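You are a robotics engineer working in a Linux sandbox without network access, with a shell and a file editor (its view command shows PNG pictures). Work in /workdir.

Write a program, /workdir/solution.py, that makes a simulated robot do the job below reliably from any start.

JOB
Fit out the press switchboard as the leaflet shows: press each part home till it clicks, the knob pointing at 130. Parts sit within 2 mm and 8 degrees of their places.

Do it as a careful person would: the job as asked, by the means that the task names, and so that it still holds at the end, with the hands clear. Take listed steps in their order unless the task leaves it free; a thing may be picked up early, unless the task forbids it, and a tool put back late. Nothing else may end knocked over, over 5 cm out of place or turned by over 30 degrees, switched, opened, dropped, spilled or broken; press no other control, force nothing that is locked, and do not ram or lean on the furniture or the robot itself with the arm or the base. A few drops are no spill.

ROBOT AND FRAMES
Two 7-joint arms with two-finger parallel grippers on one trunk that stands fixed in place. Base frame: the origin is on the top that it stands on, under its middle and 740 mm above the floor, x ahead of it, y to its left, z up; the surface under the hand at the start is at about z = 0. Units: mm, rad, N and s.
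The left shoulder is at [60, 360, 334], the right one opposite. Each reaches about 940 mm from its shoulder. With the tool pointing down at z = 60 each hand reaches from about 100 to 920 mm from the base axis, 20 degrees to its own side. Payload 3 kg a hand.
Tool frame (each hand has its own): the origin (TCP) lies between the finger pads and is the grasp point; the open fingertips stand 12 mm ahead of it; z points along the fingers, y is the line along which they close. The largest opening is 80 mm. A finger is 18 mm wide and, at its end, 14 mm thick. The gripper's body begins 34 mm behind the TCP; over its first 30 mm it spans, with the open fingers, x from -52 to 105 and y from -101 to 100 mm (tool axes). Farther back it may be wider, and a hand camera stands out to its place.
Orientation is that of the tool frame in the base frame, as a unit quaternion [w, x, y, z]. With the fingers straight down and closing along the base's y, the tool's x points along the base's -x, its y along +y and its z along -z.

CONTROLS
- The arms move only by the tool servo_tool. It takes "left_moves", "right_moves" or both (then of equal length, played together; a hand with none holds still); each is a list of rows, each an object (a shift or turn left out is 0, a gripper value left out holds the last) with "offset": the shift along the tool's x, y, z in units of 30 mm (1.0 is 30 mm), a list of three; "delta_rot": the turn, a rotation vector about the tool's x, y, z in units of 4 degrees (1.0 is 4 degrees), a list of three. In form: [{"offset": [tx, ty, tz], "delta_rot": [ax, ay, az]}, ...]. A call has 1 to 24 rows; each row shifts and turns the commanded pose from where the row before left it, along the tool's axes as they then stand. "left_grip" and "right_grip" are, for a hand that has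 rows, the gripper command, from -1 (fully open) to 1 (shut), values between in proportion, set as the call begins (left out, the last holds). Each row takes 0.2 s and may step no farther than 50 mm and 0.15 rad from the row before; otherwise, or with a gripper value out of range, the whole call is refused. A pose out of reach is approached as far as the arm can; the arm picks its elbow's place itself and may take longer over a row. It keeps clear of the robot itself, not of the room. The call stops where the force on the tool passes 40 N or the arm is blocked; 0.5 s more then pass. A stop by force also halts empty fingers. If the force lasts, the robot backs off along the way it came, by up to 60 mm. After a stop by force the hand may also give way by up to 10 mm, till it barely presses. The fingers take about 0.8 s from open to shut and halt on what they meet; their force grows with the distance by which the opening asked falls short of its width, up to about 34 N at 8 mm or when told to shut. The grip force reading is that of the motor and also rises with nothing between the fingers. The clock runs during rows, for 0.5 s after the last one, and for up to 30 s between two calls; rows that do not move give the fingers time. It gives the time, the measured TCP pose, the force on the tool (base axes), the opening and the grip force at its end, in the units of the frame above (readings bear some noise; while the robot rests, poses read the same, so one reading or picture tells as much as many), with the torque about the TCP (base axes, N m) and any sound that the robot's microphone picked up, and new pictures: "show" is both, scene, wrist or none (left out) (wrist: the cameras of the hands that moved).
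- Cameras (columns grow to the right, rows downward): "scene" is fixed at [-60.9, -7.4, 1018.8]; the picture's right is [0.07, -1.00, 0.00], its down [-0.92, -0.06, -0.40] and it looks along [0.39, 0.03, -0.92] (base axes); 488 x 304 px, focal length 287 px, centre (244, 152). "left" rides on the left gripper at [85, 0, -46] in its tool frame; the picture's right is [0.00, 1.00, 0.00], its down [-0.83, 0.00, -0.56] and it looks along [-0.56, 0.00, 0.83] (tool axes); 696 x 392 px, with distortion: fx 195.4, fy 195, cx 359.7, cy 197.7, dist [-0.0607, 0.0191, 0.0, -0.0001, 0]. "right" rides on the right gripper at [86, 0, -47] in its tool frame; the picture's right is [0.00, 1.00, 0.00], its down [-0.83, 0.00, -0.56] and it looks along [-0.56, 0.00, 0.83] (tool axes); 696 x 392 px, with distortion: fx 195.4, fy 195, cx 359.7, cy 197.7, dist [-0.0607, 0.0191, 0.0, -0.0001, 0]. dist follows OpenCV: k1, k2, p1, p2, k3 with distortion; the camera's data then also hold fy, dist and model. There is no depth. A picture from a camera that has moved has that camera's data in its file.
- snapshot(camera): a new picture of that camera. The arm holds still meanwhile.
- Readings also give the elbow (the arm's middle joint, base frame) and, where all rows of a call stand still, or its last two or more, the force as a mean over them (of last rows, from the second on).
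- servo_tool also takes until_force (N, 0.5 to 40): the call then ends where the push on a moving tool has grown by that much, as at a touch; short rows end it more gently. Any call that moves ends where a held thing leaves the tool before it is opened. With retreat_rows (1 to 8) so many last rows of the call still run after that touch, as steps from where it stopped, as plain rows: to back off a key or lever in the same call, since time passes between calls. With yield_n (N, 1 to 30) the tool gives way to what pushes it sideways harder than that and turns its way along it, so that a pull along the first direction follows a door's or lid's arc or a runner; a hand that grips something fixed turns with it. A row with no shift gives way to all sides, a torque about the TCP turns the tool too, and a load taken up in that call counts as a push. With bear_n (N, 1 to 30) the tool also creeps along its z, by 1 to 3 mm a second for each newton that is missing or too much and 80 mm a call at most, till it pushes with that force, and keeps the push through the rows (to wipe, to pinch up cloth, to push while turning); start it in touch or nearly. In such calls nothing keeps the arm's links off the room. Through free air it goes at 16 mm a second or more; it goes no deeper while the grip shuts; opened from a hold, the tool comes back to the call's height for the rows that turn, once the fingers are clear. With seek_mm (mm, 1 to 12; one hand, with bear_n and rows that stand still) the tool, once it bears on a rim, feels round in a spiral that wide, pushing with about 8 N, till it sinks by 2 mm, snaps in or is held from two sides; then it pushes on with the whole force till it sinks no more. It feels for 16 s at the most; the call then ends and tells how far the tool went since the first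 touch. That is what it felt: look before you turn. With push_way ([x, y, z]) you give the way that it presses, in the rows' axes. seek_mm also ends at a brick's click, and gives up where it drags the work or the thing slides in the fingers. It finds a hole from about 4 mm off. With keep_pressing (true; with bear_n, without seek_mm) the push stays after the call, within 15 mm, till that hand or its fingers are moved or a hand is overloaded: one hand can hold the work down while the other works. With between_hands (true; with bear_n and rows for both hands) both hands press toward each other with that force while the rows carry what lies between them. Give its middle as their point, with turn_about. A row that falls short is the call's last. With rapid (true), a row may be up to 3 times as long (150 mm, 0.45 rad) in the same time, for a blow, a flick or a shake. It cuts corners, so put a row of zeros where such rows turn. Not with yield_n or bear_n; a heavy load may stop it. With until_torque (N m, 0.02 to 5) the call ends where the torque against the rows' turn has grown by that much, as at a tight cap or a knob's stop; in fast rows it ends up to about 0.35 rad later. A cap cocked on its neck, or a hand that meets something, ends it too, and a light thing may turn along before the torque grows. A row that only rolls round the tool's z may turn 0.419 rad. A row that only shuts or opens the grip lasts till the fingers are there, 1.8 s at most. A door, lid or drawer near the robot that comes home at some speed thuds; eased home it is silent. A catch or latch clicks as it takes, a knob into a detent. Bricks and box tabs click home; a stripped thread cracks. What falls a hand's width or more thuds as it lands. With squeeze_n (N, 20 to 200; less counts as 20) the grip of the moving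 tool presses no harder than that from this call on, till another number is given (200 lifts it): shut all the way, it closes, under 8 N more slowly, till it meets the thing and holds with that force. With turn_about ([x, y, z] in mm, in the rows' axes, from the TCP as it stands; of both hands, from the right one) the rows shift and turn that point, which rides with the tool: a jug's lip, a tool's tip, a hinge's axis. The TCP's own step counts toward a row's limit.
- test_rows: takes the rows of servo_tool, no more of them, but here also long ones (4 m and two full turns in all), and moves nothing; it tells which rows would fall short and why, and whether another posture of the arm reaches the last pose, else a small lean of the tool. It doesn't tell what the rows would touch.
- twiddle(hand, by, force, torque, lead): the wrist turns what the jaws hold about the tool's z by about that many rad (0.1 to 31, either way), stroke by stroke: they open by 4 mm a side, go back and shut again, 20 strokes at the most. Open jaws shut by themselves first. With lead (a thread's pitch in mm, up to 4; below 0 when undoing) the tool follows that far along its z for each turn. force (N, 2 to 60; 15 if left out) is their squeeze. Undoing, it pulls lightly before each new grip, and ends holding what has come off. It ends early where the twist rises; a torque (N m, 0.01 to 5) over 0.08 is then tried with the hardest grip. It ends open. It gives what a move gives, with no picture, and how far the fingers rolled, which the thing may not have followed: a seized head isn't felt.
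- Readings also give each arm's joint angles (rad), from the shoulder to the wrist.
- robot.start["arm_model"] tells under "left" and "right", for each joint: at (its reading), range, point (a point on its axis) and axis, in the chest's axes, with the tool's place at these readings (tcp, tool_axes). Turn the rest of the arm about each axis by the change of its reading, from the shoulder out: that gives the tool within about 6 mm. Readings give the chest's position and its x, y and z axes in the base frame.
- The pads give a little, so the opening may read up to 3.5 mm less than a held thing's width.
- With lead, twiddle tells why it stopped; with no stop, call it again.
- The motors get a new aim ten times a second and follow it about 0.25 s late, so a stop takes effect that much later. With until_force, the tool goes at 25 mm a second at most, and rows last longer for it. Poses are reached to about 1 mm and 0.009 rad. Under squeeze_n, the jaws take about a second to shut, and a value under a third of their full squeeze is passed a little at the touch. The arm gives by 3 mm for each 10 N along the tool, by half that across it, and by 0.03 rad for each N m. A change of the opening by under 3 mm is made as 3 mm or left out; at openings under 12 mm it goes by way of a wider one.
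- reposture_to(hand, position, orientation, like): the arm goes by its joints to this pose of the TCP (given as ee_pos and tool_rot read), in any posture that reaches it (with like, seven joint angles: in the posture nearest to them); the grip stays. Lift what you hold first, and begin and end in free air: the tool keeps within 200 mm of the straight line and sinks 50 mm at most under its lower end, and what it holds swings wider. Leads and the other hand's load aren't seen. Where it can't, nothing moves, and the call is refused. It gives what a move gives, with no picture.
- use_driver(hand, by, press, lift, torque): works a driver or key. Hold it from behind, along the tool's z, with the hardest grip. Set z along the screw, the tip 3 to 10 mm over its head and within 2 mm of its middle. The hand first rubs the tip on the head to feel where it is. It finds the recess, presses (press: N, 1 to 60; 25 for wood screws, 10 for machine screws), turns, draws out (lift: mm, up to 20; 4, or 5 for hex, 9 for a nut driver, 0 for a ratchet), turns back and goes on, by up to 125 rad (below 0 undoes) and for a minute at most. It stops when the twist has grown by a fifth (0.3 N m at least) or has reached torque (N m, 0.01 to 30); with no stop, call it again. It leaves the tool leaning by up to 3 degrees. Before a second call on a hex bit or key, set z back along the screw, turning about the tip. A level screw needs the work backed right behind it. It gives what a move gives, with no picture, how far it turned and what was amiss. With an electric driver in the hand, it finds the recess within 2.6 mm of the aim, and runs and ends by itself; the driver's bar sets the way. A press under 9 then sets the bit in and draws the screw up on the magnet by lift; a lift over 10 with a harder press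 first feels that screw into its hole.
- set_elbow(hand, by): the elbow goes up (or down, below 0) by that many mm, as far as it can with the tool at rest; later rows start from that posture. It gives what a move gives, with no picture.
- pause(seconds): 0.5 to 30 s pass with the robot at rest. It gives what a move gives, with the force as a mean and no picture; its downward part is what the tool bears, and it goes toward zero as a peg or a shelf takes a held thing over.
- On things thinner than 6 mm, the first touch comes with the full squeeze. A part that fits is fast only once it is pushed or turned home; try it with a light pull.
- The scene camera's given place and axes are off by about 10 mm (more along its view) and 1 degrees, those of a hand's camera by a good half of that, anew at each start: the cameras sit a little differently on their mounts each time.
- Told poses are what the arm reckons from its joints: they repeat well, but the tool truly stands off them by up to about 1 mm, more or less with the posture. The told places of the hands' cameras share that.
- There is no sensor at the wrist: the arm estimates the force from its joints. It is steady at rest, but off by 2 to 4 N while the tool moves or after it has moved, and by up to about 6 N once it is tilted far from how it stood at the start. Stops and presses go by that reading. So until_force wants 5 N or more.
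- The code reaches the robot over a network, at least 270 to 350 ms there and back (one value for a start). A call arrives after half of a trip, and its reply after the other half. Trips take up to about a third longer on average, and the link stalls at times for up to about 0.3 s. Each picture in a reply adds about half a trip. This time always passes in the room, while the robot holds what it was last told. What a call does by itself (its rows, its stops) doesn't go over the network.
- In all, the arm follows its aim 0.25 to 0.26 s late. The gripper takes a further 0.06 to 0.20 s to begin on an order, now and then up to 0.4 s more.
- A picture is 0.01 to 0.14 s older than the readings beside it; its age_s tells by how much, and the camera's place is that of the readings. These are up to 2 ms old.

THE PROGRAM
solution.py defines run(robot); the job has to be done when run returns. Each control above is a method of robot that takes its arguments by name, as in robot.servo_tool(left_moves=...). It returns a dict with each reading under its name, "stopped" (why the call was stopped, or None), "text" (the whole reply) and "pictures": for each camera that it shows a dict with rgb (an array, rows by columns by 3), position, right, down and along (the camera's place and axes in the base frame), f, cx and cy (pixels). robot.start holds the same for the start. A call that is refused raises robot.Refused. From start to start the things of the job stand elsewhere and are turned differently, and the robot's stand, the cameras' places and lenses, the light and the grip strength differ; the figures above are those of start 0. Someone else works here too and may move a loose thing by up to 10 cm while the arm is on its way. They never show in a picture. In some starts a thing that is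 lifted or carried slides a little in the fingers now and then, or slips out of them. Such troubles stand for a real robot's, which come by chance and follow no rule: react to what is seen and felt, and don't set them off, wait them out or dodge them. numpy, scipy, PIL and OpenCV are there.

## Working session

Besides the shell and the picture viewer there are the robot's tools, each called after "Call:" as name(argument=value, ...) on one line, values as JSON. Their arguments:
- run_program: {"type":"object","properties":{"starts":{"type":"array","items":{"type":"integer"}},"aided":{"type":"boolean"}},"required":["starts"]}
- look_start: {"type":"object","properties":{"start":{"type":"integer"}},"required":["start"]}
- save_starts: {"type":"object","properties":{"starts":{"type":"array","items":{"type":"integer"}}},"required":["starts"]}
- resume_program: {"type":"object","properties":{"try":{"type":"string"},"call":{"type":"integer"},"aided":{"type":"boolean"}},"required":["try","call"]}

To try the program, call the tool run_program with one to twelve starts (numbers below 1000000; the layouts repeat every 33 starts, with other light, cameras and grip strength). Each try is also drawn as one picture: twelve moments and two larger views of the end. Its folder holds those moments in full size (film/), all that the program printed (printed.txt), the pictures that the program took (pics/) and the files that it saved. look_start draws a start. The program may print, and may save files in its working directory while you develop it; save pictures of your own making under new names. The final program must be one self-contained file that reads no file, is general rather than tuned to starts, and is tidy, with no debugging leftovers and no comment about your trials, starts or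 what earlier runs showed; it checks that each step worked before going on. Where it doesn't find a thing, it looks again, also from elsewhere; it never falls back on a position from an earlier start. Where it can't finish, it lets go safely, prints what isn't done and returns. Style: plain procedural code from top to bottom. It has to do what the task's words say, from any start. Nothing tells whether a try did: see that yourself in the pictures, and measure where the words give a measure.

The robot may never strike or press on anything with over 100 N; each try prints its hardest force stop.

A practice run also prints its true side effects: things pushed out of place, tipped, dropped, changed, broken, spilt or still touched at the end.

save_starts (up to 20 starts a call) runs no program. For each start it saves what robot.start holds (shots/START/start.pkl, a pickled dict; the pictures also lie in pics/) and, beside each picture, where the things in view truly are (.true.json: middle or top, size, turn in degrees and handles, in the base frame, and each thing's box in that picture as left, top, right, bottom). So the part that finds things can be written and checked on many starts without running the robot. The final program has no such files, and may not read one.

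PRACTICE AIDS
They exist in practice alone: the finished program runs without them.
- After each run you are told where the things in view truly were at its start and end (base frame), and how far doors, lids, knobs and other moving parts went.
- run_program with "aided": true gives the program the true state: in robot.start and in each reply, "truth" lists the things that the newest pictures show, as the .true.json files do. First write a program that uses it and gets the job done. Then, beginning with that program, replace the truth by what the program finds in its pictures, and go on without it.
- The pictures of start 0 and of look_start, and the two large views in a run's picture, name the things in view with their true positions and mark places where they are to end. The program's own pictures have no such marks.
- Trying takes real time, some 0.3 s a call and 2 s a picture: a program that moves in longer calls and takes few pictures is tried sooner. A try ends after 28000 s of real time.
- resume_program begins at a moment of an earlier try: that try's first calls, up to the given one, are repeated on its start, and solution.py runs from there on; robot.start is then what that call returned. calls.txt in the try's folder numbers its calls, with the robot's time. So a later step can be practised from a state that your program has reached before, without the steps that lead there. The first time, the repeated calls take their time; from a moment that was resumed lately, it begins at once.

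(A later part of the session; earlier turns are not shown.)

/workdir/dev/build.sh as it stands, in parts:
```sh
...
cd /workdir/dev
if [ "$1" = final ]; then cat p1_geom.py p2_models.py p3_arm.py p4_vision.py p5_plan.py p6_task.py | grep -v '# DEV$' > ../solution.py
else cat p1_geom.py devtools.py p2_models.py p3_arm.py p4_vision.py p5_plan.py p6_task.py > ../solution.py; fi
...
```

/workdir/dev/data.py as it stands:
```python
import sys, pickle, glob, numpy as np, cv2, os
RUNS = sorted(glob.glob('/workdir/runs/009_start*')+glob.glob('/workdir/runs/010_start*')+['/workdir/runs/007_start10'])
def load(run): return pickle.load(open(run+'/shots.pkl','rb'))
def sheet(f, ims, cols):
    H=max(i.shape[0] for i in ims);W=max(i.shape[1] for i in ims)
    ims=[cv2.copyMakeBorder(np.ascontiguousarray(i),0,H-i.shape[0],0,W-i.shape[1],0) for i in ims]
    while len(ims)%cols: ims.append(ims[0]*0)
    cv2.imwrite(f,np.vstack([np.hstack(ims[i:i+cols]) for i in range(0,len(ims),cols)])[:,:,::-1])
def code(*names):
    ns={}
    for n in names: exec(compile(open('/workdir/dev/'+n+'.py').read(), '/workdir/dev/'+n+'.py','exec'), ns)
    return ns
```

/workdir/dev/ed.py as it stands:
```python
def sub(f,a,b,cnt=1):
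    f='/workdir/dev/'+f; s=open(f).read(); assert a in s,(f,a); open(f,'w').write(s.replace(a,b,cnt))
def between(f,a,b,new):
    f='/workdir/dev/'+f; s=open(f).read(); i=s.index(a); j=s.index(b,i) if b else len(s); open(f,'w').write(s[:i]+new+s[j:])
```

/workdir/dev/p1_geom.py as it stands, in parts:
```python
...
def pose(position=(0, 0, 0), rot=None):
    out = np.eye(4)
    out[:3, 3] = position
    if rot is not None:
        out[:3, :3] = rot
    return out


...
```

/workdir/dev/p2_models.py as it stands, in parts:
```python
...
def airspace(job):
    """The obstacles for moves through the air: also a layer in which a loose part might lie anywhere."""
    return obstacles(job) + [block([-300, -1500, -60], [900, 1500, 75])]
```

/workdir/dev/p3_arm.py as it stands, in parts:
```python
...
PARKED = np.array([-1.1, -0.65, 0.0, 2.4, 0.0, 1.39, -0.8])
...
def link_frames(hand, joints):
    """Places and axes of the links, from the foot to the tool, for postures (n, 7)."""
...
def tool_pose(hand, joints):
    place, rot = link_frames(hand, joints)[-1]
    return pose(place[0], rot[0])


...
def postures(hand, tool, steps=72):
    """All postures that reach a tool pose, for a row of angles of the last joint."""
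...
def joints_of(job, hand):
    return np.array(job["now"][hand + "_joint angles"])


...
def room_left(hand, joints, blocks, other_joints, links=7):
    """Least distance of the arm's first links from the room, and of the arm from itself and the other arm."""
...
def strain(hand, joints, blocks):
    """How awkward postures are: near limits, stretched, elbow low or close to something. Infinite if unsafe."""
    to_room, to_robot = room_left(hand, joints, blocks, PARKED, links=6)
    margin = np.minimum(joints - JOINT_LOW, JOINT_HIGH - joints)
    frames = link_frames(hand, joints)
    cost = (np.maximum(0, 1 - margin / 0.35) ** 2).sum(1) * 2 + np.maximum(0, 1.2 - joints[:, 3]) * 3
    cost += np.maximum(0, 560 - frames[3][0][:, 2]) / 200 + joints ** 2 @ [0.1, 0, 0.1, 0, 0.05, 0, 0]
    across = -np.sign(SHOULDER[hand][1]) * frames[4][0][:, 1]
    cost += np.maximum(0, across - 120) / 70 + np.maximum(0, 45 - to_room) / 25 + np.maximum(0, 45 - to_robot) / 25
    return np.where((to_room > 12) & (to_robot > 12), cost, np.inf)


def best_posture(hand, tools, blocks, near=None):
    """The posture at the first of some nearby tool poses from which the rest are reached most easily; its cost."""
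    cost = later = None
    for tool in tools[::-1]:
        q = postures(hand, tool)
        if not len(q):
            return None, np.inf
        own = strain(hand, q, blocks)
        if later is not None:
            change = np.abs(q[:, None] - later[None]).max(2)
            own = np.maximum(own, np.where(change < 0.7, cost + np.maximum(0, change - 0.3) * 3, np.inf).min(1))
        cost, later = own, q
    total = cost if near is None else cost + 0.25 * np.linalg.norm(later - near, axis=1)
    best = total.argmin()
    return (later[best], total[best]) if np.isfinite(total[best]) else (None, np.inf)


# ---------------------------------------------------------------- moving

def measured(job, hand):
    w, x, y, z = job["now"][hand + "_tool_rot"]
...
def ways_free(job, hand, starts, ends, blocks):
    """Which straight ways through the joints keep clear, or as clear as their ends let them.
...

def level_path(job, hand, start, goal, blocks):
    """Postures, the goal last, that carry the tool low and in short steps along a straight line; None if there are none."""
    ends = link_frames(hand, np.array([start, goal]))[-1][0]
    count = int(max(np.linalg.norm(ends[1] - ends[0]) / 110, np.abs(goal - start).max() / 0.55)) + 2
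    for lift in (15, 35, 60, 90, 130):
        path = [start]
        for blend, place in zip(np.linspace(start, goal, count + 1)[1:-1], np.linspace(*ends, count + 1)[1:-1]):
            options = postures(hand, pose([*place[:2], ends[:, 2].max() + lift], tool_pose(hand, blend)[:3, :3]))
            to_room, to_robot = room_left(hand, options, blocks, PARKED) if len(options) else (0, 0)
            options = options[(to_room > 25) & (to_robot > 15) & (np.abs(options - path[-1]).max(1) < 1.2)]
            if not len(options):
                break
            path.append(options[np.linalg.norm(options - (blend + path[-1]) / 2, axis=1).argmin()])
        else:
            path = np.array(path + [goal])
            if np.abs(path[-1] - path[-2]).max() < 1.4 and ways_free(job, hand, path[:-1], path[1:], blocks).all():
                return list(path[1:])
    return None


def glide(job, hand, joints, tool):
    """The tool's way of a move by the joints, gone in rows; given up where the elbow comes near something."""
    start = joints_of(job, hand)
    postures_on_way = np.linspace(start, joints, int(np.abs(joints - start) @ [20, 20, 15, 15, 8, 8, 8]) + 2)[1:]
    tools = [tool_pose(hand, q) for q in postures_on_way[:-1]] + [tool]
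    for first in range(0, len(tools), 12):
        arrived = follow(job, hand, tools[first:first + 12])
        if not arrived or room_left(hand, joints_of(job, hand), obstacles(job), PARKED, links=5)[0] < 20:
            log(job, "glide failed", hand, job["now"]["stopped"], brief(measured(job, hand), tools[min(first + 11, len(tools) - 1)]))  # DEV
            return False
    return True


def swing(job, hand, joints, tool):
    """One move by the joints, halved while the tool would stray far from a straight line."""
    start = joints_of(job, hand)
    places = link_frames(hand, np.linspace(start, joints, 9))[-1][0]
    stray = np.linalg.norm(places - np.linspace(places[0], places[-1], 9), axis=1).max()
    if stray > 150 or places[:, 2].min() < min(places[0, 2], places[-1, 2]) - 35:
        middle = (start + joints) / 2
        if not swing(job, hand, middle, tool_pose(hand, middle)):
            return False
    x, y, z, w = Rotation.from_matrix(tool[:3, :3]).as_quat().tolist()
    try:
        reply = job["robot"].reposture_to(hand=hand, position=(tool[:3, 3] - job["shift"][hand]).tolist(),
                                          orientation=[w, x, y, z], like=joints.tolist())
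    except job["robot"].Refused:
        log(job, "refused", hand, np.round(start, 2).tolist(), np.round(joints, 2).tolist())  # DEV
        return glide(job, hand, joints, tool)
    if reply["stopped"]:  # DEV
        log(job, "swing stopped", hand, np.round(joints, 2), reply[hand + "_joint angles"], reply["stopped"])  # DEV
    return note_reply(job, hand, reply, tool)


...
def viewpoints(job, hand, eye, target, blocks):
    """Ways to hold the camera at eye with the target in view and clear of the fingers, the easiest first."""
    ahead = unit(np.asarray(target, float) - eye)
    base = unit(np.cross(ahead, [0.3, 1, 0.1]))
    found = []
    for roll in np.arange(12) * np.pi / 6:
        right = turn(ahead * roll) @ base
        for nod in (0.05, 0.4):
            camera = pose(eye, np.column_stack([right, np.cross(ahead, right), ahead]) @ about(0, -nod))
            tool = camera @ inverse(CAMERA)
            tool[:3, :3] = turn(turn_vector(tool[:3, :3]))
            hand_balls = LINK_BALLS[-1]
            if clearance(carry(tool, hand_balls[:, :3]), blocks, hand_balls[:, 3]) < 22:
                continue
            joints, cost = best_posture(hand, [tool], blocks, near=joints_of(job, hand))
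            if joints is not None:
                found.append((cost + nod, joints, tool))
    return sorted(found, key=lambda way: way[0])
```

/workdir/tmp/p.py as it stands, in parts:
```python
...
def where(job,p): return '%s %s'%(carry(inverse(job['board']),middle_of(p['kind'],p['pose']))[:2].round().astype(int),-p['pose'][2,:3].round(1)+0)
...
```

```bash
cd /workdir; cat dev/p4_vision.py
```

```text
# ---------------------------------------------------------------- pictures

TONES = {"panel": (1.66, 0, 0.03), "white": (1.78, 0, 0.02), "label": (1.7, 0.02, 0.04), "mat": (1.49, -0.27, 0),
         "wood": (1.57, 0.28, 0.04), "brown": (1.44, 0.3, -0.03), "brass": (1.5, 0.65, 0.3), "hole": (1.05, 0.08, 0),
         "orange": (1.49, 0.87, 0.14), "blue": (1.5, -0.62, -0.05), "red": (1.4, 0.88, -0.48), "hand": (1.6, 0, 0),
         "green": (1.42, -0.25, 0.7), "black": (1.25, 0, 0), "face": (1.42, 0, 0), "yellow": (1.55, 1.0, 0.55)}
# Gloss fades a colour along a curve in the plane of the two hue axes.
HUES = {"mat": [(-0.33, 0), (-0.17, 0)], "wood": [(0.17, 0.03), (0.3, 0.02), (0.42, 0.09)],
        "grey": [(-0.02, 0.01), (0.02, 0.04)], "cloth": [(-0.22, -0.1), (-0.4, -0.15)],
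        "orange": [(0.3, -0.09), (0.65, 0.03), (1.4, 0.4)], "yellow": [(0.42, 0.2), (1.4, 0.85)],
        "red": [(0.2, -0.2), (0.9, -0.5), (1.3, -0.45)], "green": [(-0.12, 0.25), (-0.2, 0.6), (-0.5, 1.0)],
        "blue": [(-0.47, -0.07), (-1.0, 0)]}
TAKEN_FOR = {"grey": ("panel", "white", "black", "face", "hole", "brown"), "orange": ("brown",), "yellow": ("brass",)}
TONE_AXES = np.array([[0.12, 0.12, 0.12], [0.7, 0, -0.7], [-0.5, 1, -0.5]], np.float32).T
TABLE = box(780, 1600, -30, 0, "wood", (-25, 270))
FINGER = [solid(lattice((-9, 9), (0, 14), (-6, 12)), "hand"),
          solid(np.vstack([lattice((-9.5, 9.5), (0, 15), [-6]), lattice((-10.5, 10.5), (12, 26), [-25])]), "hand"),
          solid(np.vstack([lattice((-11, 11), (12, 27), [-25]), lattice((-11, 11), (0, 27), [-36])]), "hand")]
PALM = box(38, 206, -115, -32, "hand")


def tone(rgb):
    """Brightness (given little weight), red against blue and green against both, on a log scale."""
    return np.log(np.asarray(rgb, np.float32) + 8) @ TONE_AXES


def told_camera(picture):
    axes = np.column_stack([picture["right"], picture["down"], picture["along"]])
    return pose(picture["position"], turn(turn_vector(axes)))


def take_view(job, hand):
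    picture = job["robot"].snapshot(camera=hand)["pictures"][hand]
    told = shifted(told_camera(picture), job["shift"][hand])
    view = {"hand": hand, "rgb": picture["rgb"].astype(np.float32), "told": told, "tool": told @ job["camera to tool"][hand],
            "width": opening(job, hand), "bend": picture["dist"][:2],
            "focal": np.array([picture["f"], picture["fy"]]), "centre": np.array([picture["cx"], picture["cy"]])}
    keep_view(job, view)  # DEV
    return view


def camera_of(job, view):
    return view["told"] @ job["mount"][view["hand"]]


def bend(view, flat):
    square = np.minimum((flat * flat).sum(-1, keepdims=True), 6)
    return 1 + view["bend"][0] * square + view["bend"][1] * square * square


def project(view, camera, points):
    local = (np.asarray(points, float) - camera[:3, 3]) @ camera[:3, :3]
    flat = local[..., :2] / np.maximum(local[..., 2:], 1)
    return flat * bend(view, flat) * view["focal"] + view["centre"]


def rays_through(view, camera, pixels):
    flat = seen = (pixels - view["centre"]) / view["focal"]
    for _ in range(6):
        flat = seen / bend(view, flat)
    return unit(np.concatenate([flat, np.ones_like(flat[..., :1])], -1)) @ camera[:3, :3].T


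def in_picture(view, pixels, margin=2):
    return np.all((pixels > margin) & (pixels < np.array(view["rgb"].shape[1::-1]) - 1 - margin), axis=-1)


def sample(image, pixels):
    return cv2.remap(image, np.clip(pixels, -9, 9999).astype(np.float32), None, cv2.INTER_LINEAR,
                     borderMode=cv2.BORDER_REPLICATE)


def hand_in(view):
    """The solids of the hand that carries the camera."""
    return [([PALM], view["tool"])] + [
        (FINGER, view["tool"] @ pose([0, side * view["width"] / 2, 0], about(2, (side < 0) * np.pi))) for side in (-1, 1)]


def cast(groups, eye, rays):
    """For each ray, the distance to the first solid that it meets and that solid's number (-1 for none)."""
    depth, hit, first = np.full(len(rays), np.inf), np.full(len(rays), -1), 0
    for shapes, frame in groups:
        start, ways = (eye - frame[:3, 3]) @ frame[:3, :3], rays @ frame[:3, :3]
        towards = np.array([shape["middle"] for shape in shapes]) - start
        spare = (towards ** 2).sum(1) - [shape["radius"] ** 2 for shape in shapes]
        close = np.maximum(towards @ ways.T, 0) ** 2 > spare[:, None]
        for k in np.nonzero(close.any(1))[0]:
            which, planes = np.nonzero(close[k])[0], shapes[k]["planes"]
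            rate = planes[:, :3] @ ways[which].T + 1e-12
            reach = -(planes[:, :3] @ start + planes[:, 3])[:, None] / rate
            enter, leave = np.where(rate < 0, reach, -np.inf).max(0), np.where(rate > 0, reach, np.inf).min(0)
            nearer = (enter < leave) & (enter > 0) & (enter < depth[which])
            depth[which[nearer]], hit[which[nearer]] = enter[nearer], first + k
        first += len(shapes)
    return depth, hit


# ---------------------------------------------------------------- fitting shapes to edges

def outline(view, camera, shapes, frame, others, spacing):
    """Points on the visible outlines of some solids, with the change of tone that is expected across them."""
    found = []
    for number, shape in enumerate(shapes):
        points = carry(frame, shape["points"])
        local = (points - camera[:3, 3]) @ camera[:3, :3]
        if local[:, 2].min() < 10:
            continue
        flat = local[:, :2] / local[:, 2:] * view["focal"]
        order = cv2.convexHull(flat.astype(np.float32), returnPoints=False)[:, 0]
        order = np.append(order, order[0])
        run = np.append(0, np.cumsum(np.linalg.norm(np.diff(flat[order], axis=0), axis=1)))
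        count = int(np.clip(run[-1] / spacing, 8, 120))
        marks = (np.arange(count) + 0.5) * run[-1] / count
        side = np.searchsorted(run, marks) - 1
        share = ((marks - run[side]) / (run[side + 1] - run[side]))[:, None]
        a, b = points[order[side]], points[order[side + 1]]
        found.append(np.column_stack([a + (b - a) * share, unit(b - a), np.full((count, 2), (number, run[-1] / count))]))
    found = np.vstack(found) if found else np.zeros((0, 8))
    points, number = found[:, :3], found[:, 6].astype(int)
    pixels = project(view, camera, points)
    normals = unit(project(view, camera, points + 0.05 * found[:, 3:6]) - pixels)[:, ::-1] * [1, -1]
    groups = [(shapes, frame)] + hand_in(view) + others
    colours = np.array([shape["colour"] for solids, _ in groups for shape in solids] + ["wood"])
    probes = pixels + normals * np.array([-0.6, 1.2, -3.5, 3.5])[:, None, None]
    depth, hit = (v.reshape(4, -1) for v in cast(groups, camera[:3, 3], rays_through(view, camera, probes).reshape(-1, 3)))
    distance = np.linalg.norm(points - camera[:3, 3], axis=1)
    covered = (colours[hit] == "hand") & (depth < distance + 3)
    keep = (hit[0] == number) & (colours[hit[1]] != colours[number]) & ~covered.any(0) & in_picture(view, pixels, 4)
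    keep &= (depth[1] > distance - 4) & (colours[hit[1]] != "hand")
    tones = np.array([TONES[colour] for colour in colours])
    behind = tones[hit[1]]
    if len(points):
        behind = np.where(hit[1][:, None] < 0, tone(sample(view["rgb"], (pixels + 6 * normals)[None])[0]), behind)
    return {"points": points[keep], "pixels": pixels[keep], "normals": normals[keep], "number": number[keep],
            "length": found[keep, 7], "change": (tones[number] - behind)[keep]}


def find_edges(view, edge, reach):
    """How far out along each normal the expected edge is found, and how clearly (0 to 1)."""
    steps = np.arange(-2 * reach - 4, 2 * reach + 4.1) / 2
    along = edge["normals"][:, None, ::-1] * [0.7, -0.7]
    places = edge["pixels"][:, None] + edge["normals"][:, None] * steps[:, None]
    profile = (sample(view["rgb"], places + along) + sample(view["rgb"], places - along)) / 2
    tones = tone(profile)
    change, drop = tones[:, :-4] - tones[:, 4:], np.linalg.norm(profile[:, :-4] - profile[:, 4:], axis=2)
    size = np.linalg.norm(change, axis=2)
    likeness = np.maximum((change * unit(edge["change"])[:, None]).sum(2) / (size + 1e-6), 0)
    peak = (drop[:, 1:-1] >= drop[:, :-2]) & (drop[:, 1:-1] >= drop[:, 2:])
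    clear = (likeness * size / (size + 0.04 + 0.1 * np.linalg.norm(edge["change"], axis=1)[:, None]))[:, 1:-1] * peak
    best = (clear * np.exp(-0.35 * (steps[3:-3] / reach) ** 2)).argmax(1)
    before, at, after = np.take_along_axis(drop, best[:, None] + np.arange(3), 1).T
    fine = np.clip((after - before) / np.maximum(2 * (2 * at - before - after), 1e-3), -0.5, 0.5)
    return steps[3:-3][best] + fine / 2, clear[np.arange(len(best)), best]


def fit(job, views, shapes, frame, others, reaches, spread=np.diag([30, 30, 30, 1, 1, 1]), prior=None, calibrate=False):
    """Move some solids onto their edges in the views, searching so many pixels wide in each round.

    The pose is drawn toward the prior; the columns of spread are the shifts and turns by which it may be off.
    With calibrate, the camera's mount is corrected too. Returns the pose, the share of the outline that
    was found and the evidence for the fit.
    """
    prior = frame if prior is None else prior
    slips = np.zeros((len(views), 3))
    size = 12 + 3 * len(views)
    for reach in reaches:
        rows, errors, clarity, lengths = [np.zeros((0, size))], [[]], [[]], [[]]
        for k, view in enumerate(views):
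            camera = shifted(camera_of(job, view), slips[k])
            edge = outline(view, camera, shapes, frame, others, 2 + reach / 3)
            if not len(edge["points"]):
                continue
            offset, clear = find_edges(view, edge, reach)
            moved = project(view, camera, edge["points"][:, None] + 0.1 * np.eye(3)) - edge["pixels"][:, None]
            slope = (moved * edge["normals"][:, None]).sum(2) / 0.1
            row = np.zeros((len(offset), size))
            row[:, :3], row[:, 3:6] = slope, np.cross(edge["points"] - frame[:3, 3], slope)
            if calibrate:
                row[:, 6:9] = -slope @ camera[:3, :3]
                row[:, 9:12] = -np.cross(edge["points"] - camera[:3, 3], slope) @ camera[:3, :3]
            row[:, 12 + 3 * k:15 + 3 * k] = -slope
            for pile, values in ((rows, row), (errors, offset), (clarity, clear), (lengths, edge["length"])):
                pile.append(values)
        rows, errors, clarity, lengths = (np.concatenate(pile) for pile in (rows, errors, clarity, lengths))
        mount = job["mount"][views[0]["hand"]]
        ties = np.diag([0] * 6 + [1 / 7, 1 / 7, 1 / 14, 80, 80, 80] + [1 / 0.4] * slips.size)
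        ties[:6, :6] = np.linalg.inv(spread)
        strayed = ties @ np.concatenate([frame[:3, 3] - prior[:3, 3], turn_vector(frame[:3, :3] @ prior[:3, :3].T),
                                         mount[:3, 3], turn_vector(mount[:3, :3]), slips.ravel()])
        change = np.zeros(size)
        for tolerance in np.maximum(reach * np.array([0.6, 0.4, 0.3, 0.2, 0.15]), 0.5):
            weight = lengths * clarity / (1 + ((errors - rows @ change) / tolerance) ** 2) ** 2
            change = np.linalg.solve(rows.T @ (rows * weight[:, None]) + ties.T @ ties,
                                     rows.T @ (errors * weight) - ties.T @ strayed)
        frame = nudged(frame, change[:6], frame[:3, 3])
        slips += change[12:].reshape(-1, 3)
        if calibrate:
            job["mount"][views[0]["hand"]] = mount @ pose(change[6:9], turn(change[9:12]))
    agreed = clarity * np.exp(-((errors - rows @ change) / 1.0) ** 2)
    return frame, (agreed * lengths).sum() / (lengths.sum() + 20), ((agreed - 0.3) * lengths).sum()


# ---------------------------------------------------------------- the switchboard

def spot_board(job, view):
    """The switchboard's rough pose, by matching its look from above to a picture, and how well it matches."""
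    grid = lattice(np.arange(-120, 121, 4), np.arange(-168, 169, 4), [0]).reshape(61, 85, 3)
    shapes = SWITCHBOARD + UNDERLAY + [TABLE]
    eye = np.array([0, 0, 1e4])
    hit = cast([(shapes, pose())], eye, unit(grid.reshape(-1, 3) - eye))[1]
    pattern = np.array([TONES[shape["colour"]] for shape in shapes], np.float32)[hit].reshape(grid.shape)
    tones, camera = tone(cv2.GaussianBlur(view["rgb"], (0, 0), 1)), camera_of(job, view)
    steps = np.arange(-640, 641, 4.0)
    field = np.stack([*np.meshgrid(steps, steps, indexing="ij"), np.zeros((len(steps),) * 2)], -1)
    found = []
    for yaw in np.radians(np.arange(-40, 41, 2)):
        frame = pose([camera[0, 3], camera[1, 3], PANEL_TOP], about(2, yaw))
        match = cv2.matchTemplate(sample(tones, project(view, camera, carry(frame, field))), pattern, cv2.TM_CCOEFF_NORMED)
        row, column = np.unravel_index(match.argmax(), match.shape)
        found.append((match.max(), pose(carry(frame, field[row + 30, column + 42]) * [1, 1, 0], frame[:3, :3])))
    return max(found, key=lambda entry: entry[0])[::-1]


# ---------------------------------------------------------------- finding the parts

def bench_of(job):
    """The bench with all that is fixed to it, as groups of solids."""
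    return [(SWITCHBOARD + UNDERLAY + [TABLE, LEAFLET], job["board"])]


def scenery(job, without):
    return bench_of(job) + [(SHAPES[part["kind"]], part["pose"]) for part in job["parts"]
                                  if part["pose"] is not None and part is not without]


def seen_at(job, view, pixels, groups):
    """The colour and the place in the switchboard's frame of what the known things would show at some pixels."""
    camera, groups = camera_of(job, view), groups + hand_in(view)
    rays = rays_through(view, camera, pixels)
    depth, hit = cast(groups, camera[:3, 3], rays)
    colours = np.array([shape["colour"] for shapes, _ in groups for shape in shapes] + ["hand"])[hit]
    return colours, carry(inverse(job["board"]), camera[:3, 3] + rays * np.minimum(depth, 5000)[:, None])


def hue_mask(job, view, hues):
    """Where a picture has one of these hues, once its colour cast is taken from the mat, bench and panel."""
    if "hue" not in view:
        tones = tone(cv2.GaussianBlur(view["rgb"], (0, 0), 0.8))
        pixels = lattice(*(np.arange(4, size, 8) for size in tones.shape[1::-1]))
        colours, places = seen_at(job, view, pixels, bench_of(job))
        plain = np.isin(colours, ("mat", "wood", "panel")) & np.all(np.abs(places[:, :2] - [-30, 0]) < [190, 460], 1)
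        columns, rows = pixels[plain].astype(int).T
        if plain.any():
            tones -= np.median(tones[rows, columns] - [TONES[colour] for colour in colours[plain]], axis=0)
        curves = [np.vstack([np.linspace(a, b, 25) for a, b in zip(way, way[1:])]) for way in HUES.values()]
        cells = lattice(np.arange(150), np.arange(150)) / 50 - 1.5
        table = np.argmin([cKDTree(curve).query(cells)[0] for curve in curves], axis=0).reshape(150, 150)
        index = np.clip(np.round((tones[..., 1:] + 1.5) * 50), 0, 149).astype(int)
        view["hue"], view["brightness"] = table[index[..., 0], index[..., 1]], tones[..., 0]
        view["hue"][(view["hue"] == list(HUES).index("cloth")) & (view["brightness"] > 1.5)] = list(HUES).index("blue")
    return np.isin(view["hue"], [list(HUES).index(hue) for hue in hues])


def patches(job, view, part, hues):
    """The pixels of each patch of some hues that no known thing explains."""
    darkest, brightest = {"fuse": (1.3, 3), "knob": (0, 1.7)}.get(part["kind"], (0, 3))
    mask = hue_mask(job, view, hues) & (view["brightness"] > darkest) & (view["brightness"] < brightest)
    mask = cv2.morphologyEx(mask.astype(np.uint8), cv2.MORPH_OPEN, np.ones((3, 3), np.uint8))
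    pixels = np.argwhere(mask)[:, ::-1]
    colours, places = seen_at(job, view, pixels, scenery(job, part))
    known = np.isin(colours, ["hand", "label", *hues, *(colour for hue in hues for colour in TAKEN_FOR.get(hue, ()))])
    known |= np.any(np.abs(places[:, :2] - [-10, 0]) > [340, 620], axis=1)
    mask[pixels[known, 1], pixels[known, 0]] = 0
    pixels = pixels[~known]
    labels = cv2.connectedComponents(cv2.dilate(mask, np.ones((3, 3), np.uint8)))[1][pixels[:, 1], pixels[:, 0]]
    return [pixels[labels == label] for label in np.nonzero(np.bincount(labels) > 14)[0]]


def sightings(job, views, part):
    """Places where the views agree on something of the part's colour and size, each with a score, best first."""
    hue, height, area = LOOKS[part["kind"]]
    found = []
    for number, view in enumerate(views):
        camera = camera_of(job, view)
        for pixels in patches(job, view, part, [hue]):
            ray, right, down = rays_through(view, camera, pixels.mean(0) + [[0, 0], [1, 0], [0, 1]])
            distance = (camera[2, 3] - height) / max(-ray[2], 0.05)
            misfit = np.log(len(pixels) * np.linalg.norm(np.cross(right - ray, down - ray)) * distance ** 2 / area) / 0.6
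            filled = len(pixels) / (np.pi * cv2.minEnclosingCircle(pixels.astype(np.float32))[1] ** 2)
            quality = np.exp(-misfit ** 2 / 2) * min(1, filled / (0.6 if part["kind"] in ROUND else 0.3)) ** 2
            if hue == "grey":
                brightness = np.median(view["brightness"][pixels[:, 1], pixels[:, 0]])
                quality *= (brightness > 1.54) == (part["kind"] == "fuse")
            if quality > 0.1:
                found.append([*(camera[:3, 3] + ray * distance), quality, number])
    found, places = np.array(found).reshape(-1, 5), []
    for place in found[:, :3]:
        votes = np.zeros((len(views), 2))
        for number, view in enumerate(views):
            camera, own = camera_of(job, view), found[found[:, 4] == number]
            pixel = project(view, camera, place[None])
            weight = min(1, 300 / np.linalg.norm(place - camera[:3, 3])) ** 2 * (unit(camera[:3, 3] - place)[2])
            vote = (own[:, 3] * np.exp(-(np.linalg.norm(own[:, :3] - place, axis=1) / (12 + height)) ** 2)).max(initial=0)
            hidden = seen_at(job, view, pixel, bench_of(job))[0][0] not in ("mat", "wood")
            votes[number] = vote, weight * (vote > 0.1 or (in_picture(view, pixel, 12)[0] and not hidden))
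        places.append((votes[:, 0] @ votes[:, 1] / (votes[:, 1].sum() + 0.3), place))
    places.sort(key=lambda entry: -entry[0])
    return [(score, place) for k, (score, place) in enumerate(places)
            if all(np.linalg.norm(place - better) > 32 for _, better in places[:k])]


def touching_planes(job, views, part, place):
    """Planes (normal, offset) through the cameras that touch the part's patch near a place."""
    planes = []
    for view in views:
        camera = camera_of(job, view)
        distance = np.linalg.norm(place - camera[:3, 3])
        ahead = (place - camera[:3, 3]) / distance
        hues = [LOOKS[part["kind"]][0]] + ["yellow"] * ("lamp" in part["kind"])
        rays = [rays_through(view, camera, pixels) for pixels in patches(job, view, part, hues)]
        spreads = [np.linalg.norm(ray - ahead, axis=1) * distance / HULLS[part["kind"]]["radius"] for ray in rays]
        weights = [np.exp(-spread ** 2).sum() for spread in spreads]
        rays = [ray[spread < 1.5] for ray, spread, weight in zip(rays, spreads, weights) if weight > max(5, max(weights) / 4)]
        rays = np.vstack(rays + [np.zeros((0, 3))])
        if len(rays):
            sides = np.array([turn(ahead * a) @ unit(np.cross(ahead, [1, 0.3, 0])) for a in np.arange(16) * np.pi / 8])
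            normals = unit(sides - ((rays @ sides.T) / (rays @ ahead)[:, None]).max(0)[:, None] * ahead)
            planes.append(np.column_stack([normals, normals @ camera[:3, 3]]))
    return planes


def rough_poses(kind, planes, count):
    """Different poses in which the part's coloured body touches the planes best."""
    body = [shape["points"] for shape in SHAPES[kind] if shape["colour"] == SHAPES[kind][0]["colour"] or "lamp" in kind]
    points = solid(np.vstack(body), None)["points"].astype(np.float32)
    heights = np.linspace(-1, 1, 400)
    axes = about(2, np.arange(400) * np.pi * (3 - 5 ** 0.5)) @ about(1, np.arccos(heights))
    spins = about(2, np.zeros(1) if kind in ROUND else np.arange(18) * np.pi / 18)
    rots = (axes[:, None] @ spins).reshape(-1, 3, 3)
    normals = planes[:, :3]
    room = planes[:, 3] - np.array([((normal @ rots).astype(np.float32) @ points.T).max(1) for normal in normals]).T
    weight = np.ones_like(room)
    for _ in range(5):
        system = np.einsum("rm,mij->rij", weight, normals[:, :, None] * normals[:, None]) + 1e-6 * np.eye(3)
        places = np.linalg.solve(system, ((weight * room) @ normals)[..., None])[..., 0]
        weight = 1 / (1 + ((places @ normals.T - room) / 2) ** 2)
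    cost, found = -np.log(weight).sum(1), []
    for _ in range(count):
        best = cost.argmin()
        found.append(pose(places[best], rots[best]))
        for variant in lookalikes(kind, found[-1]):
            alike = (rots * variant[:3, :3]).sum(1)
            cost[alike[:, 2] > 0.93 if kind in ROUND else alike.sum(1) > 2.85] = np.inf
    return found


def lookalikes(kind, at):
    """Poses in which the part's body has the same outline."""
    middle = pose(SHAPES[kind][0]["middle"])
    flips = (0, np.pi) if kind in ("relay", "timer", "knob", "cover") else (0,)
    spins = np.arange(4) * np.pi / 2 if kind == "timer" else (0,) if kind in ROUND else (0, np.pi)
    return [at @ middle @ pose(rot=about(0, flip) @ about(2, spin)) @ inverse(middle) for flip in flips for spin in spins]


def pointer_turned(job, views, at):
    """The knob's pose, turned about its axis so that its pointer lies on the brightest streak of its top."""
    angles = np.radians(np.arange(0, 360, 2))
    streaks = carry(at, lattice(np.arange(4, 14), (0, -3.2, 3.2), [20]) @ about(2, angles).transpose(0, 2, 1))
    score = np.zeros(len(angles))
    for view in views:
        camera = camera_of(job, view)
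        facing = max(0, unit(camera[:3, 3] - carry(at, [0, 0, 20])) @ at[:3, 2])
        values = tone(sample(view["rgb"], project(view, camera, streaks)))[..., 0].reshape(len(angles), -1, 3)
        score += facing * np.median(values[..., 0] - values[..., 1:].max(2), axis=1)
    return at @ pose(rot=about(2, angles[score.argmax()]))


def resting_poses(board, kind, at):
    """The poses in which the part could lie flat where it is, the most alike first."""
    ways, middle = rest_ways(kind, -at[2, :3]), middle_of(kind, at)
    return [laid(kind, at[:3, :3], way, middle, ground_under(board, middle)) for way in ways[np.argsort(ways @ at[2, :3])]]


def settled_fit(job, views, part, at, reaches):
    """A fit of the whole part, held flat on the ground unless the edges show that it leans."""
    kind, others = part["kind"], scenery(job, part)
    free = fit(job, views, SHAPES[kind], at, others, reaches)
    flat = resting_poses(job["board"], kind, free[0])[0]
    if gap(flat, free[0])[1] > 0.2 or abs(middle_of(kind, flat)[2] - middle_of(kind, free[0])[2]) > 1.9:
        return free
    flat = fit(job, views, SHAPES[kind], flat, others, (2, 2), np.diag([30, 30, 0.5, 0.004, 0.004, 1]))
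    return (*flat[:2], max(flat[2], free[2]) + 8) if flat[1] > free[1] - 0.04 else free


def pose_from_views(job, views, part, place, guess=None):
    """The part's pose near a place or a guess, from two or more views, and the share of its outline that they confirm."""
    kind, others = part["kind"], scenery(job, part)
    planes = touching_planes(job, views, part, place)
    starts = rough_poses(kind, np.vstack(planes), 6) if len(planes) > 1 else []
    if kind in ROUND and starts:
        starts += resting_poses(job["board"], kind, starts[0])
    plain = SHAPES[kind][:{"relay": 1, "timer": 1, "knob": 3}.get(kind)]
    rough = [fit(job, views, plain, at, others, (5, 3, 2)) for at in starts]
    if guess is not None:
        rough.append(fit(job, views, plain, guess, others, (10, 7, 5, 3, 2)))
    if not rough:
        return None, 0
    rough.sort(key=lambda result: -result[2])
    options = [at for result in rough[:5 if kind == "knob" else 1] for at in lookalikes(kind, result[0])]
    if kind == "knob":
        options = [pointer_turned(job, views, at) for at in options]
    if kind in ("fuse", "cover"):
        options = [max(options, key=lambda at: at[2, 2])]
    results = sorted((settled_fit(job, views, part, at, (2, 2)) for at in options), key=lambda result: -result[2])
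    job["dev"] = [round(r[2]) for r in results if r is results[0] or gap(r[0], results[0][0])[1] > 0.4]  # DEV
    return results[0][:2]
```

View /workdir/start0/pics/000_scene.png

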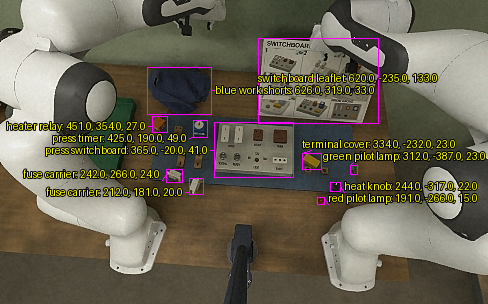

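```bash
cd /workdir; cat tmp/lp.py; echo ------; cat tmp/p.py; echo -----; cat dev/lib.py; cat dev/ed.py; cat dev/show.sh; ls runs | tail -30; df -h /workdir | tail -1
```

```text
import sys,os; sys.path.insert(0,'/workdir/dev')
from lib import *
C=[]
for d in sorted(glob.glob('/workdir/runs/015_*')):
    S=stream(os.path.basename(d))
    for a,b in zip(S[1:],S[2:]):
        h=a[0]['hand']
        if a[1]['held'][h] and b[1]['held'][h] and b[0]['hand']==h and gap(a[0]['tool'],b[0]['tool'])[0]>30:
            C.append((d[-7:],h,a[1],joints_of(a[1],h),joints_of(b[1],h),a[0]['tool'],b[0]['tool']))
pickle.dump(C,open('/workdir/tmp/carries.pkl','wb'))
n=0
for d,h,job,q0,q1,t0,t1 in C:
    p=level_path(job,h,q0,q1,airspace(job))
    if p is None:
        n+=1
        if n%2: print(d[5:],h[0],q0.round(1),q1.round(1),t0[:3,3].round(),t1[:3,3].round(),'turn %.0f'%np.degrees(gap(t0,t1)[1]))
print(n,len(C))
------
import sys; sys.path.insert(0,'/workdir/dev')
from lib import *
from multiprocessing import Pool
KIND={'fuse carrier':'fuse','heater relay':'relay','press timer':'timer','red pilot lamp':'red lamp','green pilot lamp':'green lamp','heat knob':'knob','terminal cover':'cover'}
def scene(run):
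    if run[:3]<'011':
        CAL=pickle.load(open('/workdir/tmp/cal.pkl','rb')); R=pickle.load(open('/workdir/tmp/fits.pkl','rb'))
        run='/workdir/runs/'+run; job=CAL[run]
        found=[(KIND[r[1][0]],r[2]) for r in R if r[0]==run]; job['parts']=[]
        for kind,seat in SEATS:
            m=[k for k,f in enumerate(found) if f[0]==kind]
            job['parts'].append(dict(kind=kind,pose=found.pop(m[0])[1] if m else None,seated=False))
    else:
        S=stream(run)[1:]
        job=max(S,key=lambda s:sum(p['pose'] is not None for p in s[1]['parts'])-.5*sum(p['seated'] for p in s[1]['parts']))[1]
    job.update({'failed':[],'hands':HANDS,'efforts':{},'reserved':[],'to do':list(SEATS)})
    return job
def where(job,p): return '%s %s'%(carry(inverse(job['board']),middle_of(p['kind'],p['pose']))[:2].round().astype(int),-p['pose'][2,:3].round(1)+0)
def one(run):
    job=scene(run); out=[]; name=run.split('start')[1]; t=time.time()
    while job['to do']:
        kind=job['to do'][0][0]
        for n in range(8):
            loose=[p for p in loose_parts(job) if p['kind']==kind]
            if not loose: out.append('%s %s missing'%(name,kind)); part=None; break
            leg,part=min([(plan_leg(job,p),p) for p in loose],key=lambda x:cost_of(x[0]))
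            if cost_of(leg)>13:
                bl=[b for p in loose for b in in_the_way(job,p,cost_of(leg))]
                out.append('%s   hard %s %s %s blockers %s'%(name,kind,where(job,part),describe(job,leg),[b['kind'] for b in bl]))
                for b in bl:
                    l=plan_leg(job,b)
                    if l: leg,part=l,b; break
            if not leg: break
            if not leg['seated'] or leg['cost']>8: out.append('%s %s %s %s'%(name,part['kind'],where(job,part),describe(job,leg)))
            part['pose']=leg['target']
            if leg['seated']: break
        if part: part['pose']=seat_poses(job,kind)[0]; part['seated']=True
        job['to do'].pop(0); job['reserved']=[]
    return '\n'.join(' '.join(l.split()) for l in out)+'\n%s done %.0fs'%(name,time.time()-t)
if __name__=='__main__':
    for o in Pool(2).imap(one,sys.argv[1:]): print(o,flush=True)
-----
import sys; sys.path.insert(0,'/workdir/dev')
from data import *
import time,re
globals().update(NS:=code('p1_geom','devtools','p2_models','p3_arm','p4_vision','p5_plan','p6_task'))
np.set_printoptions(precision=2,suppress=True,linewidth=170)
NS['log']=lambda job,*w: print(*w)
def stream(run):
    out=[None]
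    with open(glob.glob('/workdir/runs/'+run)[0]+'/views.pkl','rb') as f:
        while True:
            try: v,j=pickle.load(f)
            except EOFError: return out
            v['rgb']=v['rgb'].astype(np.float32); j.update(reserved=[],failed=[],hands=HANDS,heard=[],efforts={}); out.append((v,j))
def pic(v,text=''):
    im=(255*(v['rgb']/255)**0.8).astype(np.uint8); cv2.putText(im,text,(3,16),0,.55,(255,255,0),1); return im
def overlay(job,view,shapes,frame,others,half=None,sc=2,reach=2,at=None,text=''):
    cam=camera_of(job,view); e=outline(view,cam,shapes,frame,others,2.5)
    im=(255*(view['rgb']/255)**0.75).astype(np.uint8); o=np.zeros(2)
    if half:
        c=np.round(project(view,cam,frame[:3,3] if at is None else at)); o=c-half
        im=cv2.getRectSubPix(im,(2*half+1,2*half+1),(float(c[0]),float(c[1])))
    im=cv2.resize(im,None,fx=sc,fy=sc,interpolation=cv2.INTER_CUBIC)
    if len(e['points']):
        off,cl=find_edges(view,e,reach)
        for p,a,b in zip(e['pixels'],off,cl):
            q=np.round((p-o+.5)*sc-.5).astype(int)
            cv2.circle(im,(int(q[0]),int(q[1])),1,(0,255,255) if abs(a)<0.7 and b>.25 else (255,0,255),-1)
    cv2.putText(im,text,(2,12),0,0.42,(255,255,0),1)
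    return im
def sub(f,a,b,cnt=1):
    f='/workdir/dev/'+f; s=open(f).read(); assert a in s,(f,a); open(f,'w').write(s.replace(a,b,cnt))
def between(f,a,b,new):
    f='/workdir/dev/'+f; s=open(f).read(); i=s.index(a); j=s.index(b,i) if b else len(s); open(f,'w').write(s[:i]+new+s[j:])
#!/bin/bash
# show.sh run [pattern]: condensed log
cut -c1-${W:-200} /workdir/runs/$1/log.txt | grep -E "${2:-.}" | grep -vE "${3:-zzzz}" | sed -e 's/array(//g' -e 's/  */ /g' -e 's/stopped in row [0-9]* ([a-z]* hand): //' -e 's/; the commanded pose.*//'
010_start29
010_start32
010_start9
011_start17
011_start2
012_start2
012_start3
012_start7
013_start1
013_start17
013_start2
013_start3
014_start0
014_start1
014_start3
014_start4
014_start5
014_start6
014_start7
014_start8
015_start0
015_start10
015_start12
015_start16
015_start4
015_start6
015_start7
015_start9
016_start10
017_start10
/dev/vda        252G  5.6G   76G   7% /
```

```bash
cd /workdir/dev; cp -r /workdir/dev /workdir/tmp/dev_015; python - <<'EOF'
from ed import *
between('p3_arm.py','def best_posture(','\n\n# ---------------------------------------------------------------- moving','''def rated_postures(hand, tools, blocks):
    """The postures at the first of some nearby tool poses from which the rest can be reached, and their strain."""
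    costs = later = None
    for tool in tools[::-1]:
        q = postures(hand, tool)
        own = strain(hand, q, blocks) if len(q) else np.zeros(0)
        if later is not None:
            change = np.abs(q[:, None] - later[None]).max(2)
            onward = np.where(change < 0.7, costs + np.maximum(0, change - 0.3) * 3, np.inf)
            own = np.maximum(own, onward.min(1, initial=np.inf))
        costs, later = own[np.isfinite(own)], q[np.isfinite(own)]
        if not len(later):
            break
    return later, costs


def best_posture(hand, tools, blocks, near=PARKED, pull=0.25):
    """The easiest of those postures, drawn toward a given one, and its cost; None if there is none."""
    q, costs = rated_postures(hand, tools, blocks)
    costs = costs + pull * np.linalg.norm(q - near, axis=1)
    return (q[costs.argmin()], costs.min()) if len(q) else (None, np.inf)
''')
sub('p3_arm.py','''    across = -np.sign''','''    cost += np.maximum(0, 0.4 - joints[:, 5]) * 3
    across = -np.sign''')
between('p3_arm.py','def level_path(','def glide(','''def level_path(job, hand, start, goal, blocks):
    """Postures, the goal last, that carry the tool low and in short steps along a straight line; None if there are none."""
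    ends, rots = link_frames(hand, np.array([start, goal]))[-1]
    count = int(max(np.linalg.norm(ends[1] - ends[0]) / 110, np.abs(goal - start).max() / 0.55)) + 2
    blends = np.linspace(start, goal, count + 1)[1:-1]
    places, aheads = (np.linspace(*pair, count + 1)[1:-1] for pair in (ends, rots[:, :, 2]))
    for lift, droop in itertools.product((15, 35, 60, 90, 130), (0, 1)):
        paths, costs = start[None, None], np.zeros(1)
        for blend, place, ahead in zip(blends, places, aheads):
            rot = tool_pose(hand, blend)[:3, :3]
            rot = Rotation.align_vectors([ahead - droop * UP], [rot[:, 2]])[0].as_matrix() @ rot
            options = postures(hand, pose([*place[:2], ends[:, 2].max() + lift], rot))
            to_room, to_robot = room_left(hand, options, blocks, PARKED) if len(options) else (0, 0)
            options = options[(to_room > 30) & (to_robot > 18)].reshape(-1, 7)
            if not len(options):
                break
            totals = costs + ((options[:, None] - paths[:, -1]) ** 2).sum(2)
            paths, costs = np.concatenate([paths[totals.argmin(1)], options[:, None]], 1), totals.min(1)
        else:
            path = np.vstack([paths[(costs + ((paths[:, -1] - goal) ** 2).sum(1)).argmin()], goal])
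            if np.abs(np.diff(path, axis=0)).max() < 1.6 and ways_free(job, hand, path[:-1], path[1:], blocks).all():
                return list(path[1:])
    return None


''')
sub('p3_arm.py','''    except job["robot"].Refused:
        log(job, "refused", hand, np.round(start, 2).tolist(), np.round(joints, 2).tolist())  # DEV''','''    except job["robot"].Refused:
        log(job, "refused", hand, np.round(start, 2).tolist(), np.round(joints, 2).tolist(), __import__("sys").exc_info()[1])  # DEV''')
sub('p3_arm.py','best_posture(hand, [tool], blocks, near=joints_of(job, hand))','best_posture(hand, [tool], blocks, joints_of(job, hand))')
EOF
cd ..; export OMP_NUM_THREADS=1 OPENBLAS_NUM_THREADS=1; python tmp/lp.py
```

```text
t0 l [ 0.9  0.  -1.2  2.8  0.6  1.2  0.2] [ 1.8  0.3 -1.4  2.7  1.8  1.1 -2.6] [275. 337. 114.] [404. 102. 136.] turn 161
t0 l [ 0.1  0.2 -0.3  2.6  0.7  1.2  0.3] [-0.8  0.7  0.9  2.7 -1.9 -0.3  0.2] [376. 328. 114.] [317. 100. 126.] turn 161
12 l [-0.3 -0.   0.1  2.8  0.5  0.4 -1.8] [ 1.3  0.3 -0.2  2.8 -2.6 -0.3  0.1] [427. 451. 114.] [ 83. 179.  62.] turn 145
12 l [ 1.1  0.6 -0.   2.  -0.1  0.   0.1] [-1.2  0.4  1.1  2.7  1.2  0.9  0.4] [ 399. -250.  115.] [403. 210. 131.] turn 162
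16 r [ 0.5  0.1  0.7  2.7 -0.6  1.2 -0.2] [-1.   0.6  1.4  2.6 -1.3  1.7 -3.3] [ 225. -144.  115.] [ 407. -349.  133.] turn 167
16 r [-0.5  0.4 -0.4  2.2  0.2  0.8 -0.1] [-0.9 -0.   0.4  2.8 -2.6 -0.3 -1.1] [ 384. -758.  114.] [ 322. -430.  119.] turn 121
t4 l [ 1.  -0.  -0.5  2.8  2.6 -0.3  1.4] [ 1.2  0.2 -0.1  2.8 -2.7 -0.3 -3. ] [296. 314. 116.] [ 77. 181.  64.] turn 131
t4 l [-0.1 -0.1  0.8  2.9  0.   1.2 -0.1] [-1.7  0.1  2.   3.  -1.   0.7 -3.4] [195. 278. 115.] [304. 309.  75.] turn 140
t4 l [ 0.4 -0.1 -0.2  2.8  2.7  0.1 -2.8] [ 1.1  0.7 -0.1  1.6 -0.4  1.8 -0.4] [374. 331. 115.] [409. -33. 146.] turn 110
t4 r [ 0.  -0.1 -0.3  2.9  0.4  1.1  0.2] [ 2.3  0.4 -1.2  2.5 -2.2  0.3 -3.3] [ 253. -355.  115.] [311.  38. 127.] turn 111
t4 r [-0.3  0.1  1.3  2.7 -1.8  0.5 -0.7] [-0.2  0.3  1.1  2.7 -2.   0.7 -0.7] [315. -32. 122.] [314. -32.  91.] turn 0
t6 l [ 0.6  0.5  0.2  2.6 -2.6 -0.5  0.2] [-1.2  0.5  1.4  2.7  1.3  0.6  0.5] [122. 139.  68.] [404. 160. 129.] turn 118
t6 l [-0.1 -0.2 -0.   3.   0.4  0.4 -2.2] [-0.9  0.3 -0.8  2.8 -2.5 -0.4 -0.7] [365. 410. 114.] [ 86. 532.  61.] turn 0
t6 l [-0.7 -0.   0.4  2.8 -0.   0.4 -0.7] [-0.3  0.2  0.3  2.6  2.5 -0.3  1.6] [413. 476. 113.] [365. 417.  79.] turn 99
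t6 l [ 1.2  0.1 -0.   2.7 -0.3  0.3 -1.4] [ 0.   0.3 -0.5  2.6 -2.3 -0.4 -1.5] [204. -36. 104.] [363. 421.  75.] turn 33
t6 l [-0.4  0.1 -0.1  2.7  0.7  1.1  0.4] [-1.2  0.7  0.9  2.8 -2.  -0.3  0.2] [367. 434. 114.] [317. 199. 126.] turn 173
t6 r [-1.4  0.2  1.3  2.8  1.3  0.9  0.3] [-0.3  0.2  0.5  2.6  0.7  0.7 -2.6] [ 381. -263.  115.] [ 406. -259.   75.] turn 151
t7 r [-0.9  0.1 -0.5  2.8  1.1  1.2  0.3] [-1.1  0.7  1.6  2.7 -1.1  1.5 -3.1] [ 226. -617.  114.] [ 320. -250.  127.] turn 105
t7 r [-0.4  0.1 -0.2  2.6 -0.1  0.4  1.6] [ 0.8  0.3 -1.4  2.7 -2.3 -0.5  1.8] [ 406. -609.  114.] [ 312. -462.  115.] turn 120
t9 l [-1.2  0.6  1.4  2.7  1.3  0.6 -2.7] [-0.1  0.6 -1.2  2.8  0.7  1.2 -0.5] [403. 156. 135.] [ 83. 560.  65.] turn 179
t9 l [-1.2  0.6  1.4  2.7  1.3  0.5 -2.7] [-1.1  0.  -0.4  2.9  0.1  0.8 -0. ] [403. 153. 135.] [ 83. 563.  63.] turn 179
t9 l [-1.3  0.8  1.4  2.7  1.1  0.4 -2.6] [-0.9  0.2 -0.3  2.8 -0.1  1.  -0.1] [403. 155. 134.] [ 94. 557.  63.] turn 163
t9 l [-1.3  0.1 -0.4  2.7 -2.7 -0.4  0.6] [-0.7  0.2 -0.4  2.8 -0.3  1.  -0.5] [ 91. 579.  99.] [ 86. 551.  74.] turn 72
45 97
```

```bash
cd /workdir; export OMP_NUM_THREADS=1 OPENBLAS_NUM_THREADS=1; cat > tmp/lp2.py <<'EOF'
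import sys,os; sys.path.insert(0,'/workdir/dev')
from lib import *
C=pickle.load(open('/workdir/tmp/carries.pkl','rb'))
def dbg(job, hand, start, goal, blocks):
    ends, rots = link_frames(hand, np.array([start, goal]))[-1]
    count = int(max(np.linalg.norm(ends[1] - ends[0]) / 110, np.abs(goal - start).max() / 0.55)) + 2
    blends = np.linspace(start, goal, count + 1)[1:-1]
    places, aheads = (np.linspace(*pair, count + 1)[1:-1] for pair in (ends, rots[:, :, 2]))
    out=[]
    for lift, droop in itertools.product((35, 90), (0, 1)):
        paths, costs = start[None, None], np.zeros(1)
        for blend, place, ahead in zip(blends, places, aheads):
            rot = tool_pose(hand, blend)[:3, :3]
            rot = Rotation.align_vectors([ahead - droop * UP], [rot[:, 2]])[0].as_matrix() @ rot
            options = postures(hand, pose([*place[:2], ends[:, 2].max() + lift], rot))
            if not len(options): out.append('noIK'); break
            to_room, to_robot = room_left(hand, options, blocks, PARKED) if len(options) else (0, 0)
            options = options[(to_room > 30) & (to_robot > 18)].reshape(-1, 7)
            if not len(options):
                out.append('room %.0f %.0f'%(to_room.max(),to_robot.max())); break
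            totals = costs + ((options[:, None] - paths[:, -1]) ** 2).sum(2)
            paths, costs = np.concatenate([paths[totals.argmin(1)], options[:, None]], 1), totals.min(1)
        else:
            path = np.vstack([paths[(costs + ((paths[:, -1] - goal) ** 2).sum(1)).argmin()], goal])
            out.append('step %.1f %s'%(np.abs(np.diff(path, axis=0)).max(),''.join('01'[int(b)] for b in ways_free(job, hand, path[:-1], path[1:], blocks))))
    return out
n=0
for d,h,job,q0,q1,t0,t1 in C:
    p=level_path(job,h,q0,q1,airspace(job))
    if p is None:
        n+=1
        if n%2: print(d[5:],h[0],'q6 %.1f %.1f'%(q0[5],q1[5]),dbg(job,h,q0,q1,airspace(job)))
EOF
python tmp/lp2.py
```

```text
t0 l q6 1.2 1.1 ['step 0.7 0111100', 'room -33 -7', 'step 0.9 1111110', 'step 1.5 0111110']
t0 l q6 1.2 -0.3 ['step 1.2 101110', 'step 1.4 101110', 'step 1.4 101110', 'step 1.6 101110']
12 l q6 0.4 -0.3 ['noIK', 'noIK', 'noIK', 'noIK']
12 l q6 0.0 0.9 ['step 0.7 010110', 'step 0.8 011110', 'step 0.8 111110', 'step 0.9 111110']
16 r q6 1.2 1.7 ['step 0.8 1111110', 'step 1.6 0111110', 'step 1.0 1111110', 'step 1.6 0111110']
16 r q6 0.8 -0.3 ['room 23 89', 'room 20 101', 'room 60 -23', 'room 60 13']
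t4 l q6 -0.3 -0.3 ['room 59 9', 'room 59 5', 'noIK', 'noIK']
t4 l q6 1.2 0.7 ['room 28 53', 'noIK', 'step 1.7 01111111', 'noIK']
t4 l q6 0.1 1.8 ['step 1.8 0100111', 'step 1.7 1011111', 'step 1.8 1111111', 'step 2.0 1111111']
t4 r q6 1.1 0.3 ['noIK', 'noIK', 'room 1 44', 'noIK']
t4 r q6 0.5 0.7 ['step 0.6 00', 'step 0.7 00', 'step 0.8 00', 'step 0.8 00']
t6 l q6 -0.5 0.6 ['room 51 -24', 'noIK', 'step 3.6 011111110', 'noIK']
t6 l q6 0.4 -0.4 ['noIK', 'noIK', 'noIK', 'noIK']
t6 l q6 0.4 -0.3 ['step 1.8 011111', 'step 4.7 011111', 'step 4.6 111111', 'step 4.9 111111']
t6 l q6 0.3 -0.4 ['step 1.3 010001', 'step 1.6 010001', 'noIK', 'room 23 -25']
t6 l q6 1.1 -0.3 ['noIK', 'step 4.5 1011010', 'room -22 -14', 'room 3 0']
t6 r q6 0.9 0.7 ['room 28 127', 'step 0.7 0111111', 'step 0.6 0111111', 'step 0.9 0111111']
t7 r q6 1.2 1.5 ['room 59 -25', 'noIK', 'noIK', 'noIK']
t7 r q6 0.4 -0.5 ['room 11 105', 'room 12 107', 'step 1.5 11110', 'step 1.5 11110']
t9 l q6 0.6 1.2 ['noIK', 'noIK', 'room 47 -22', 'noIK']
t9 l q6 0.5 0.8 ['noIK', 'noIK', 'noIK', 'noIK']
t9 l q6 0.4 1.0 ['step 1.0 011111', 'noIK', 'step 1.2 011111', 'room -46 -2']
t9 l q6 -0.4 1.0 ['noIK', 'noIK', 'noIK', 'noIK']
```

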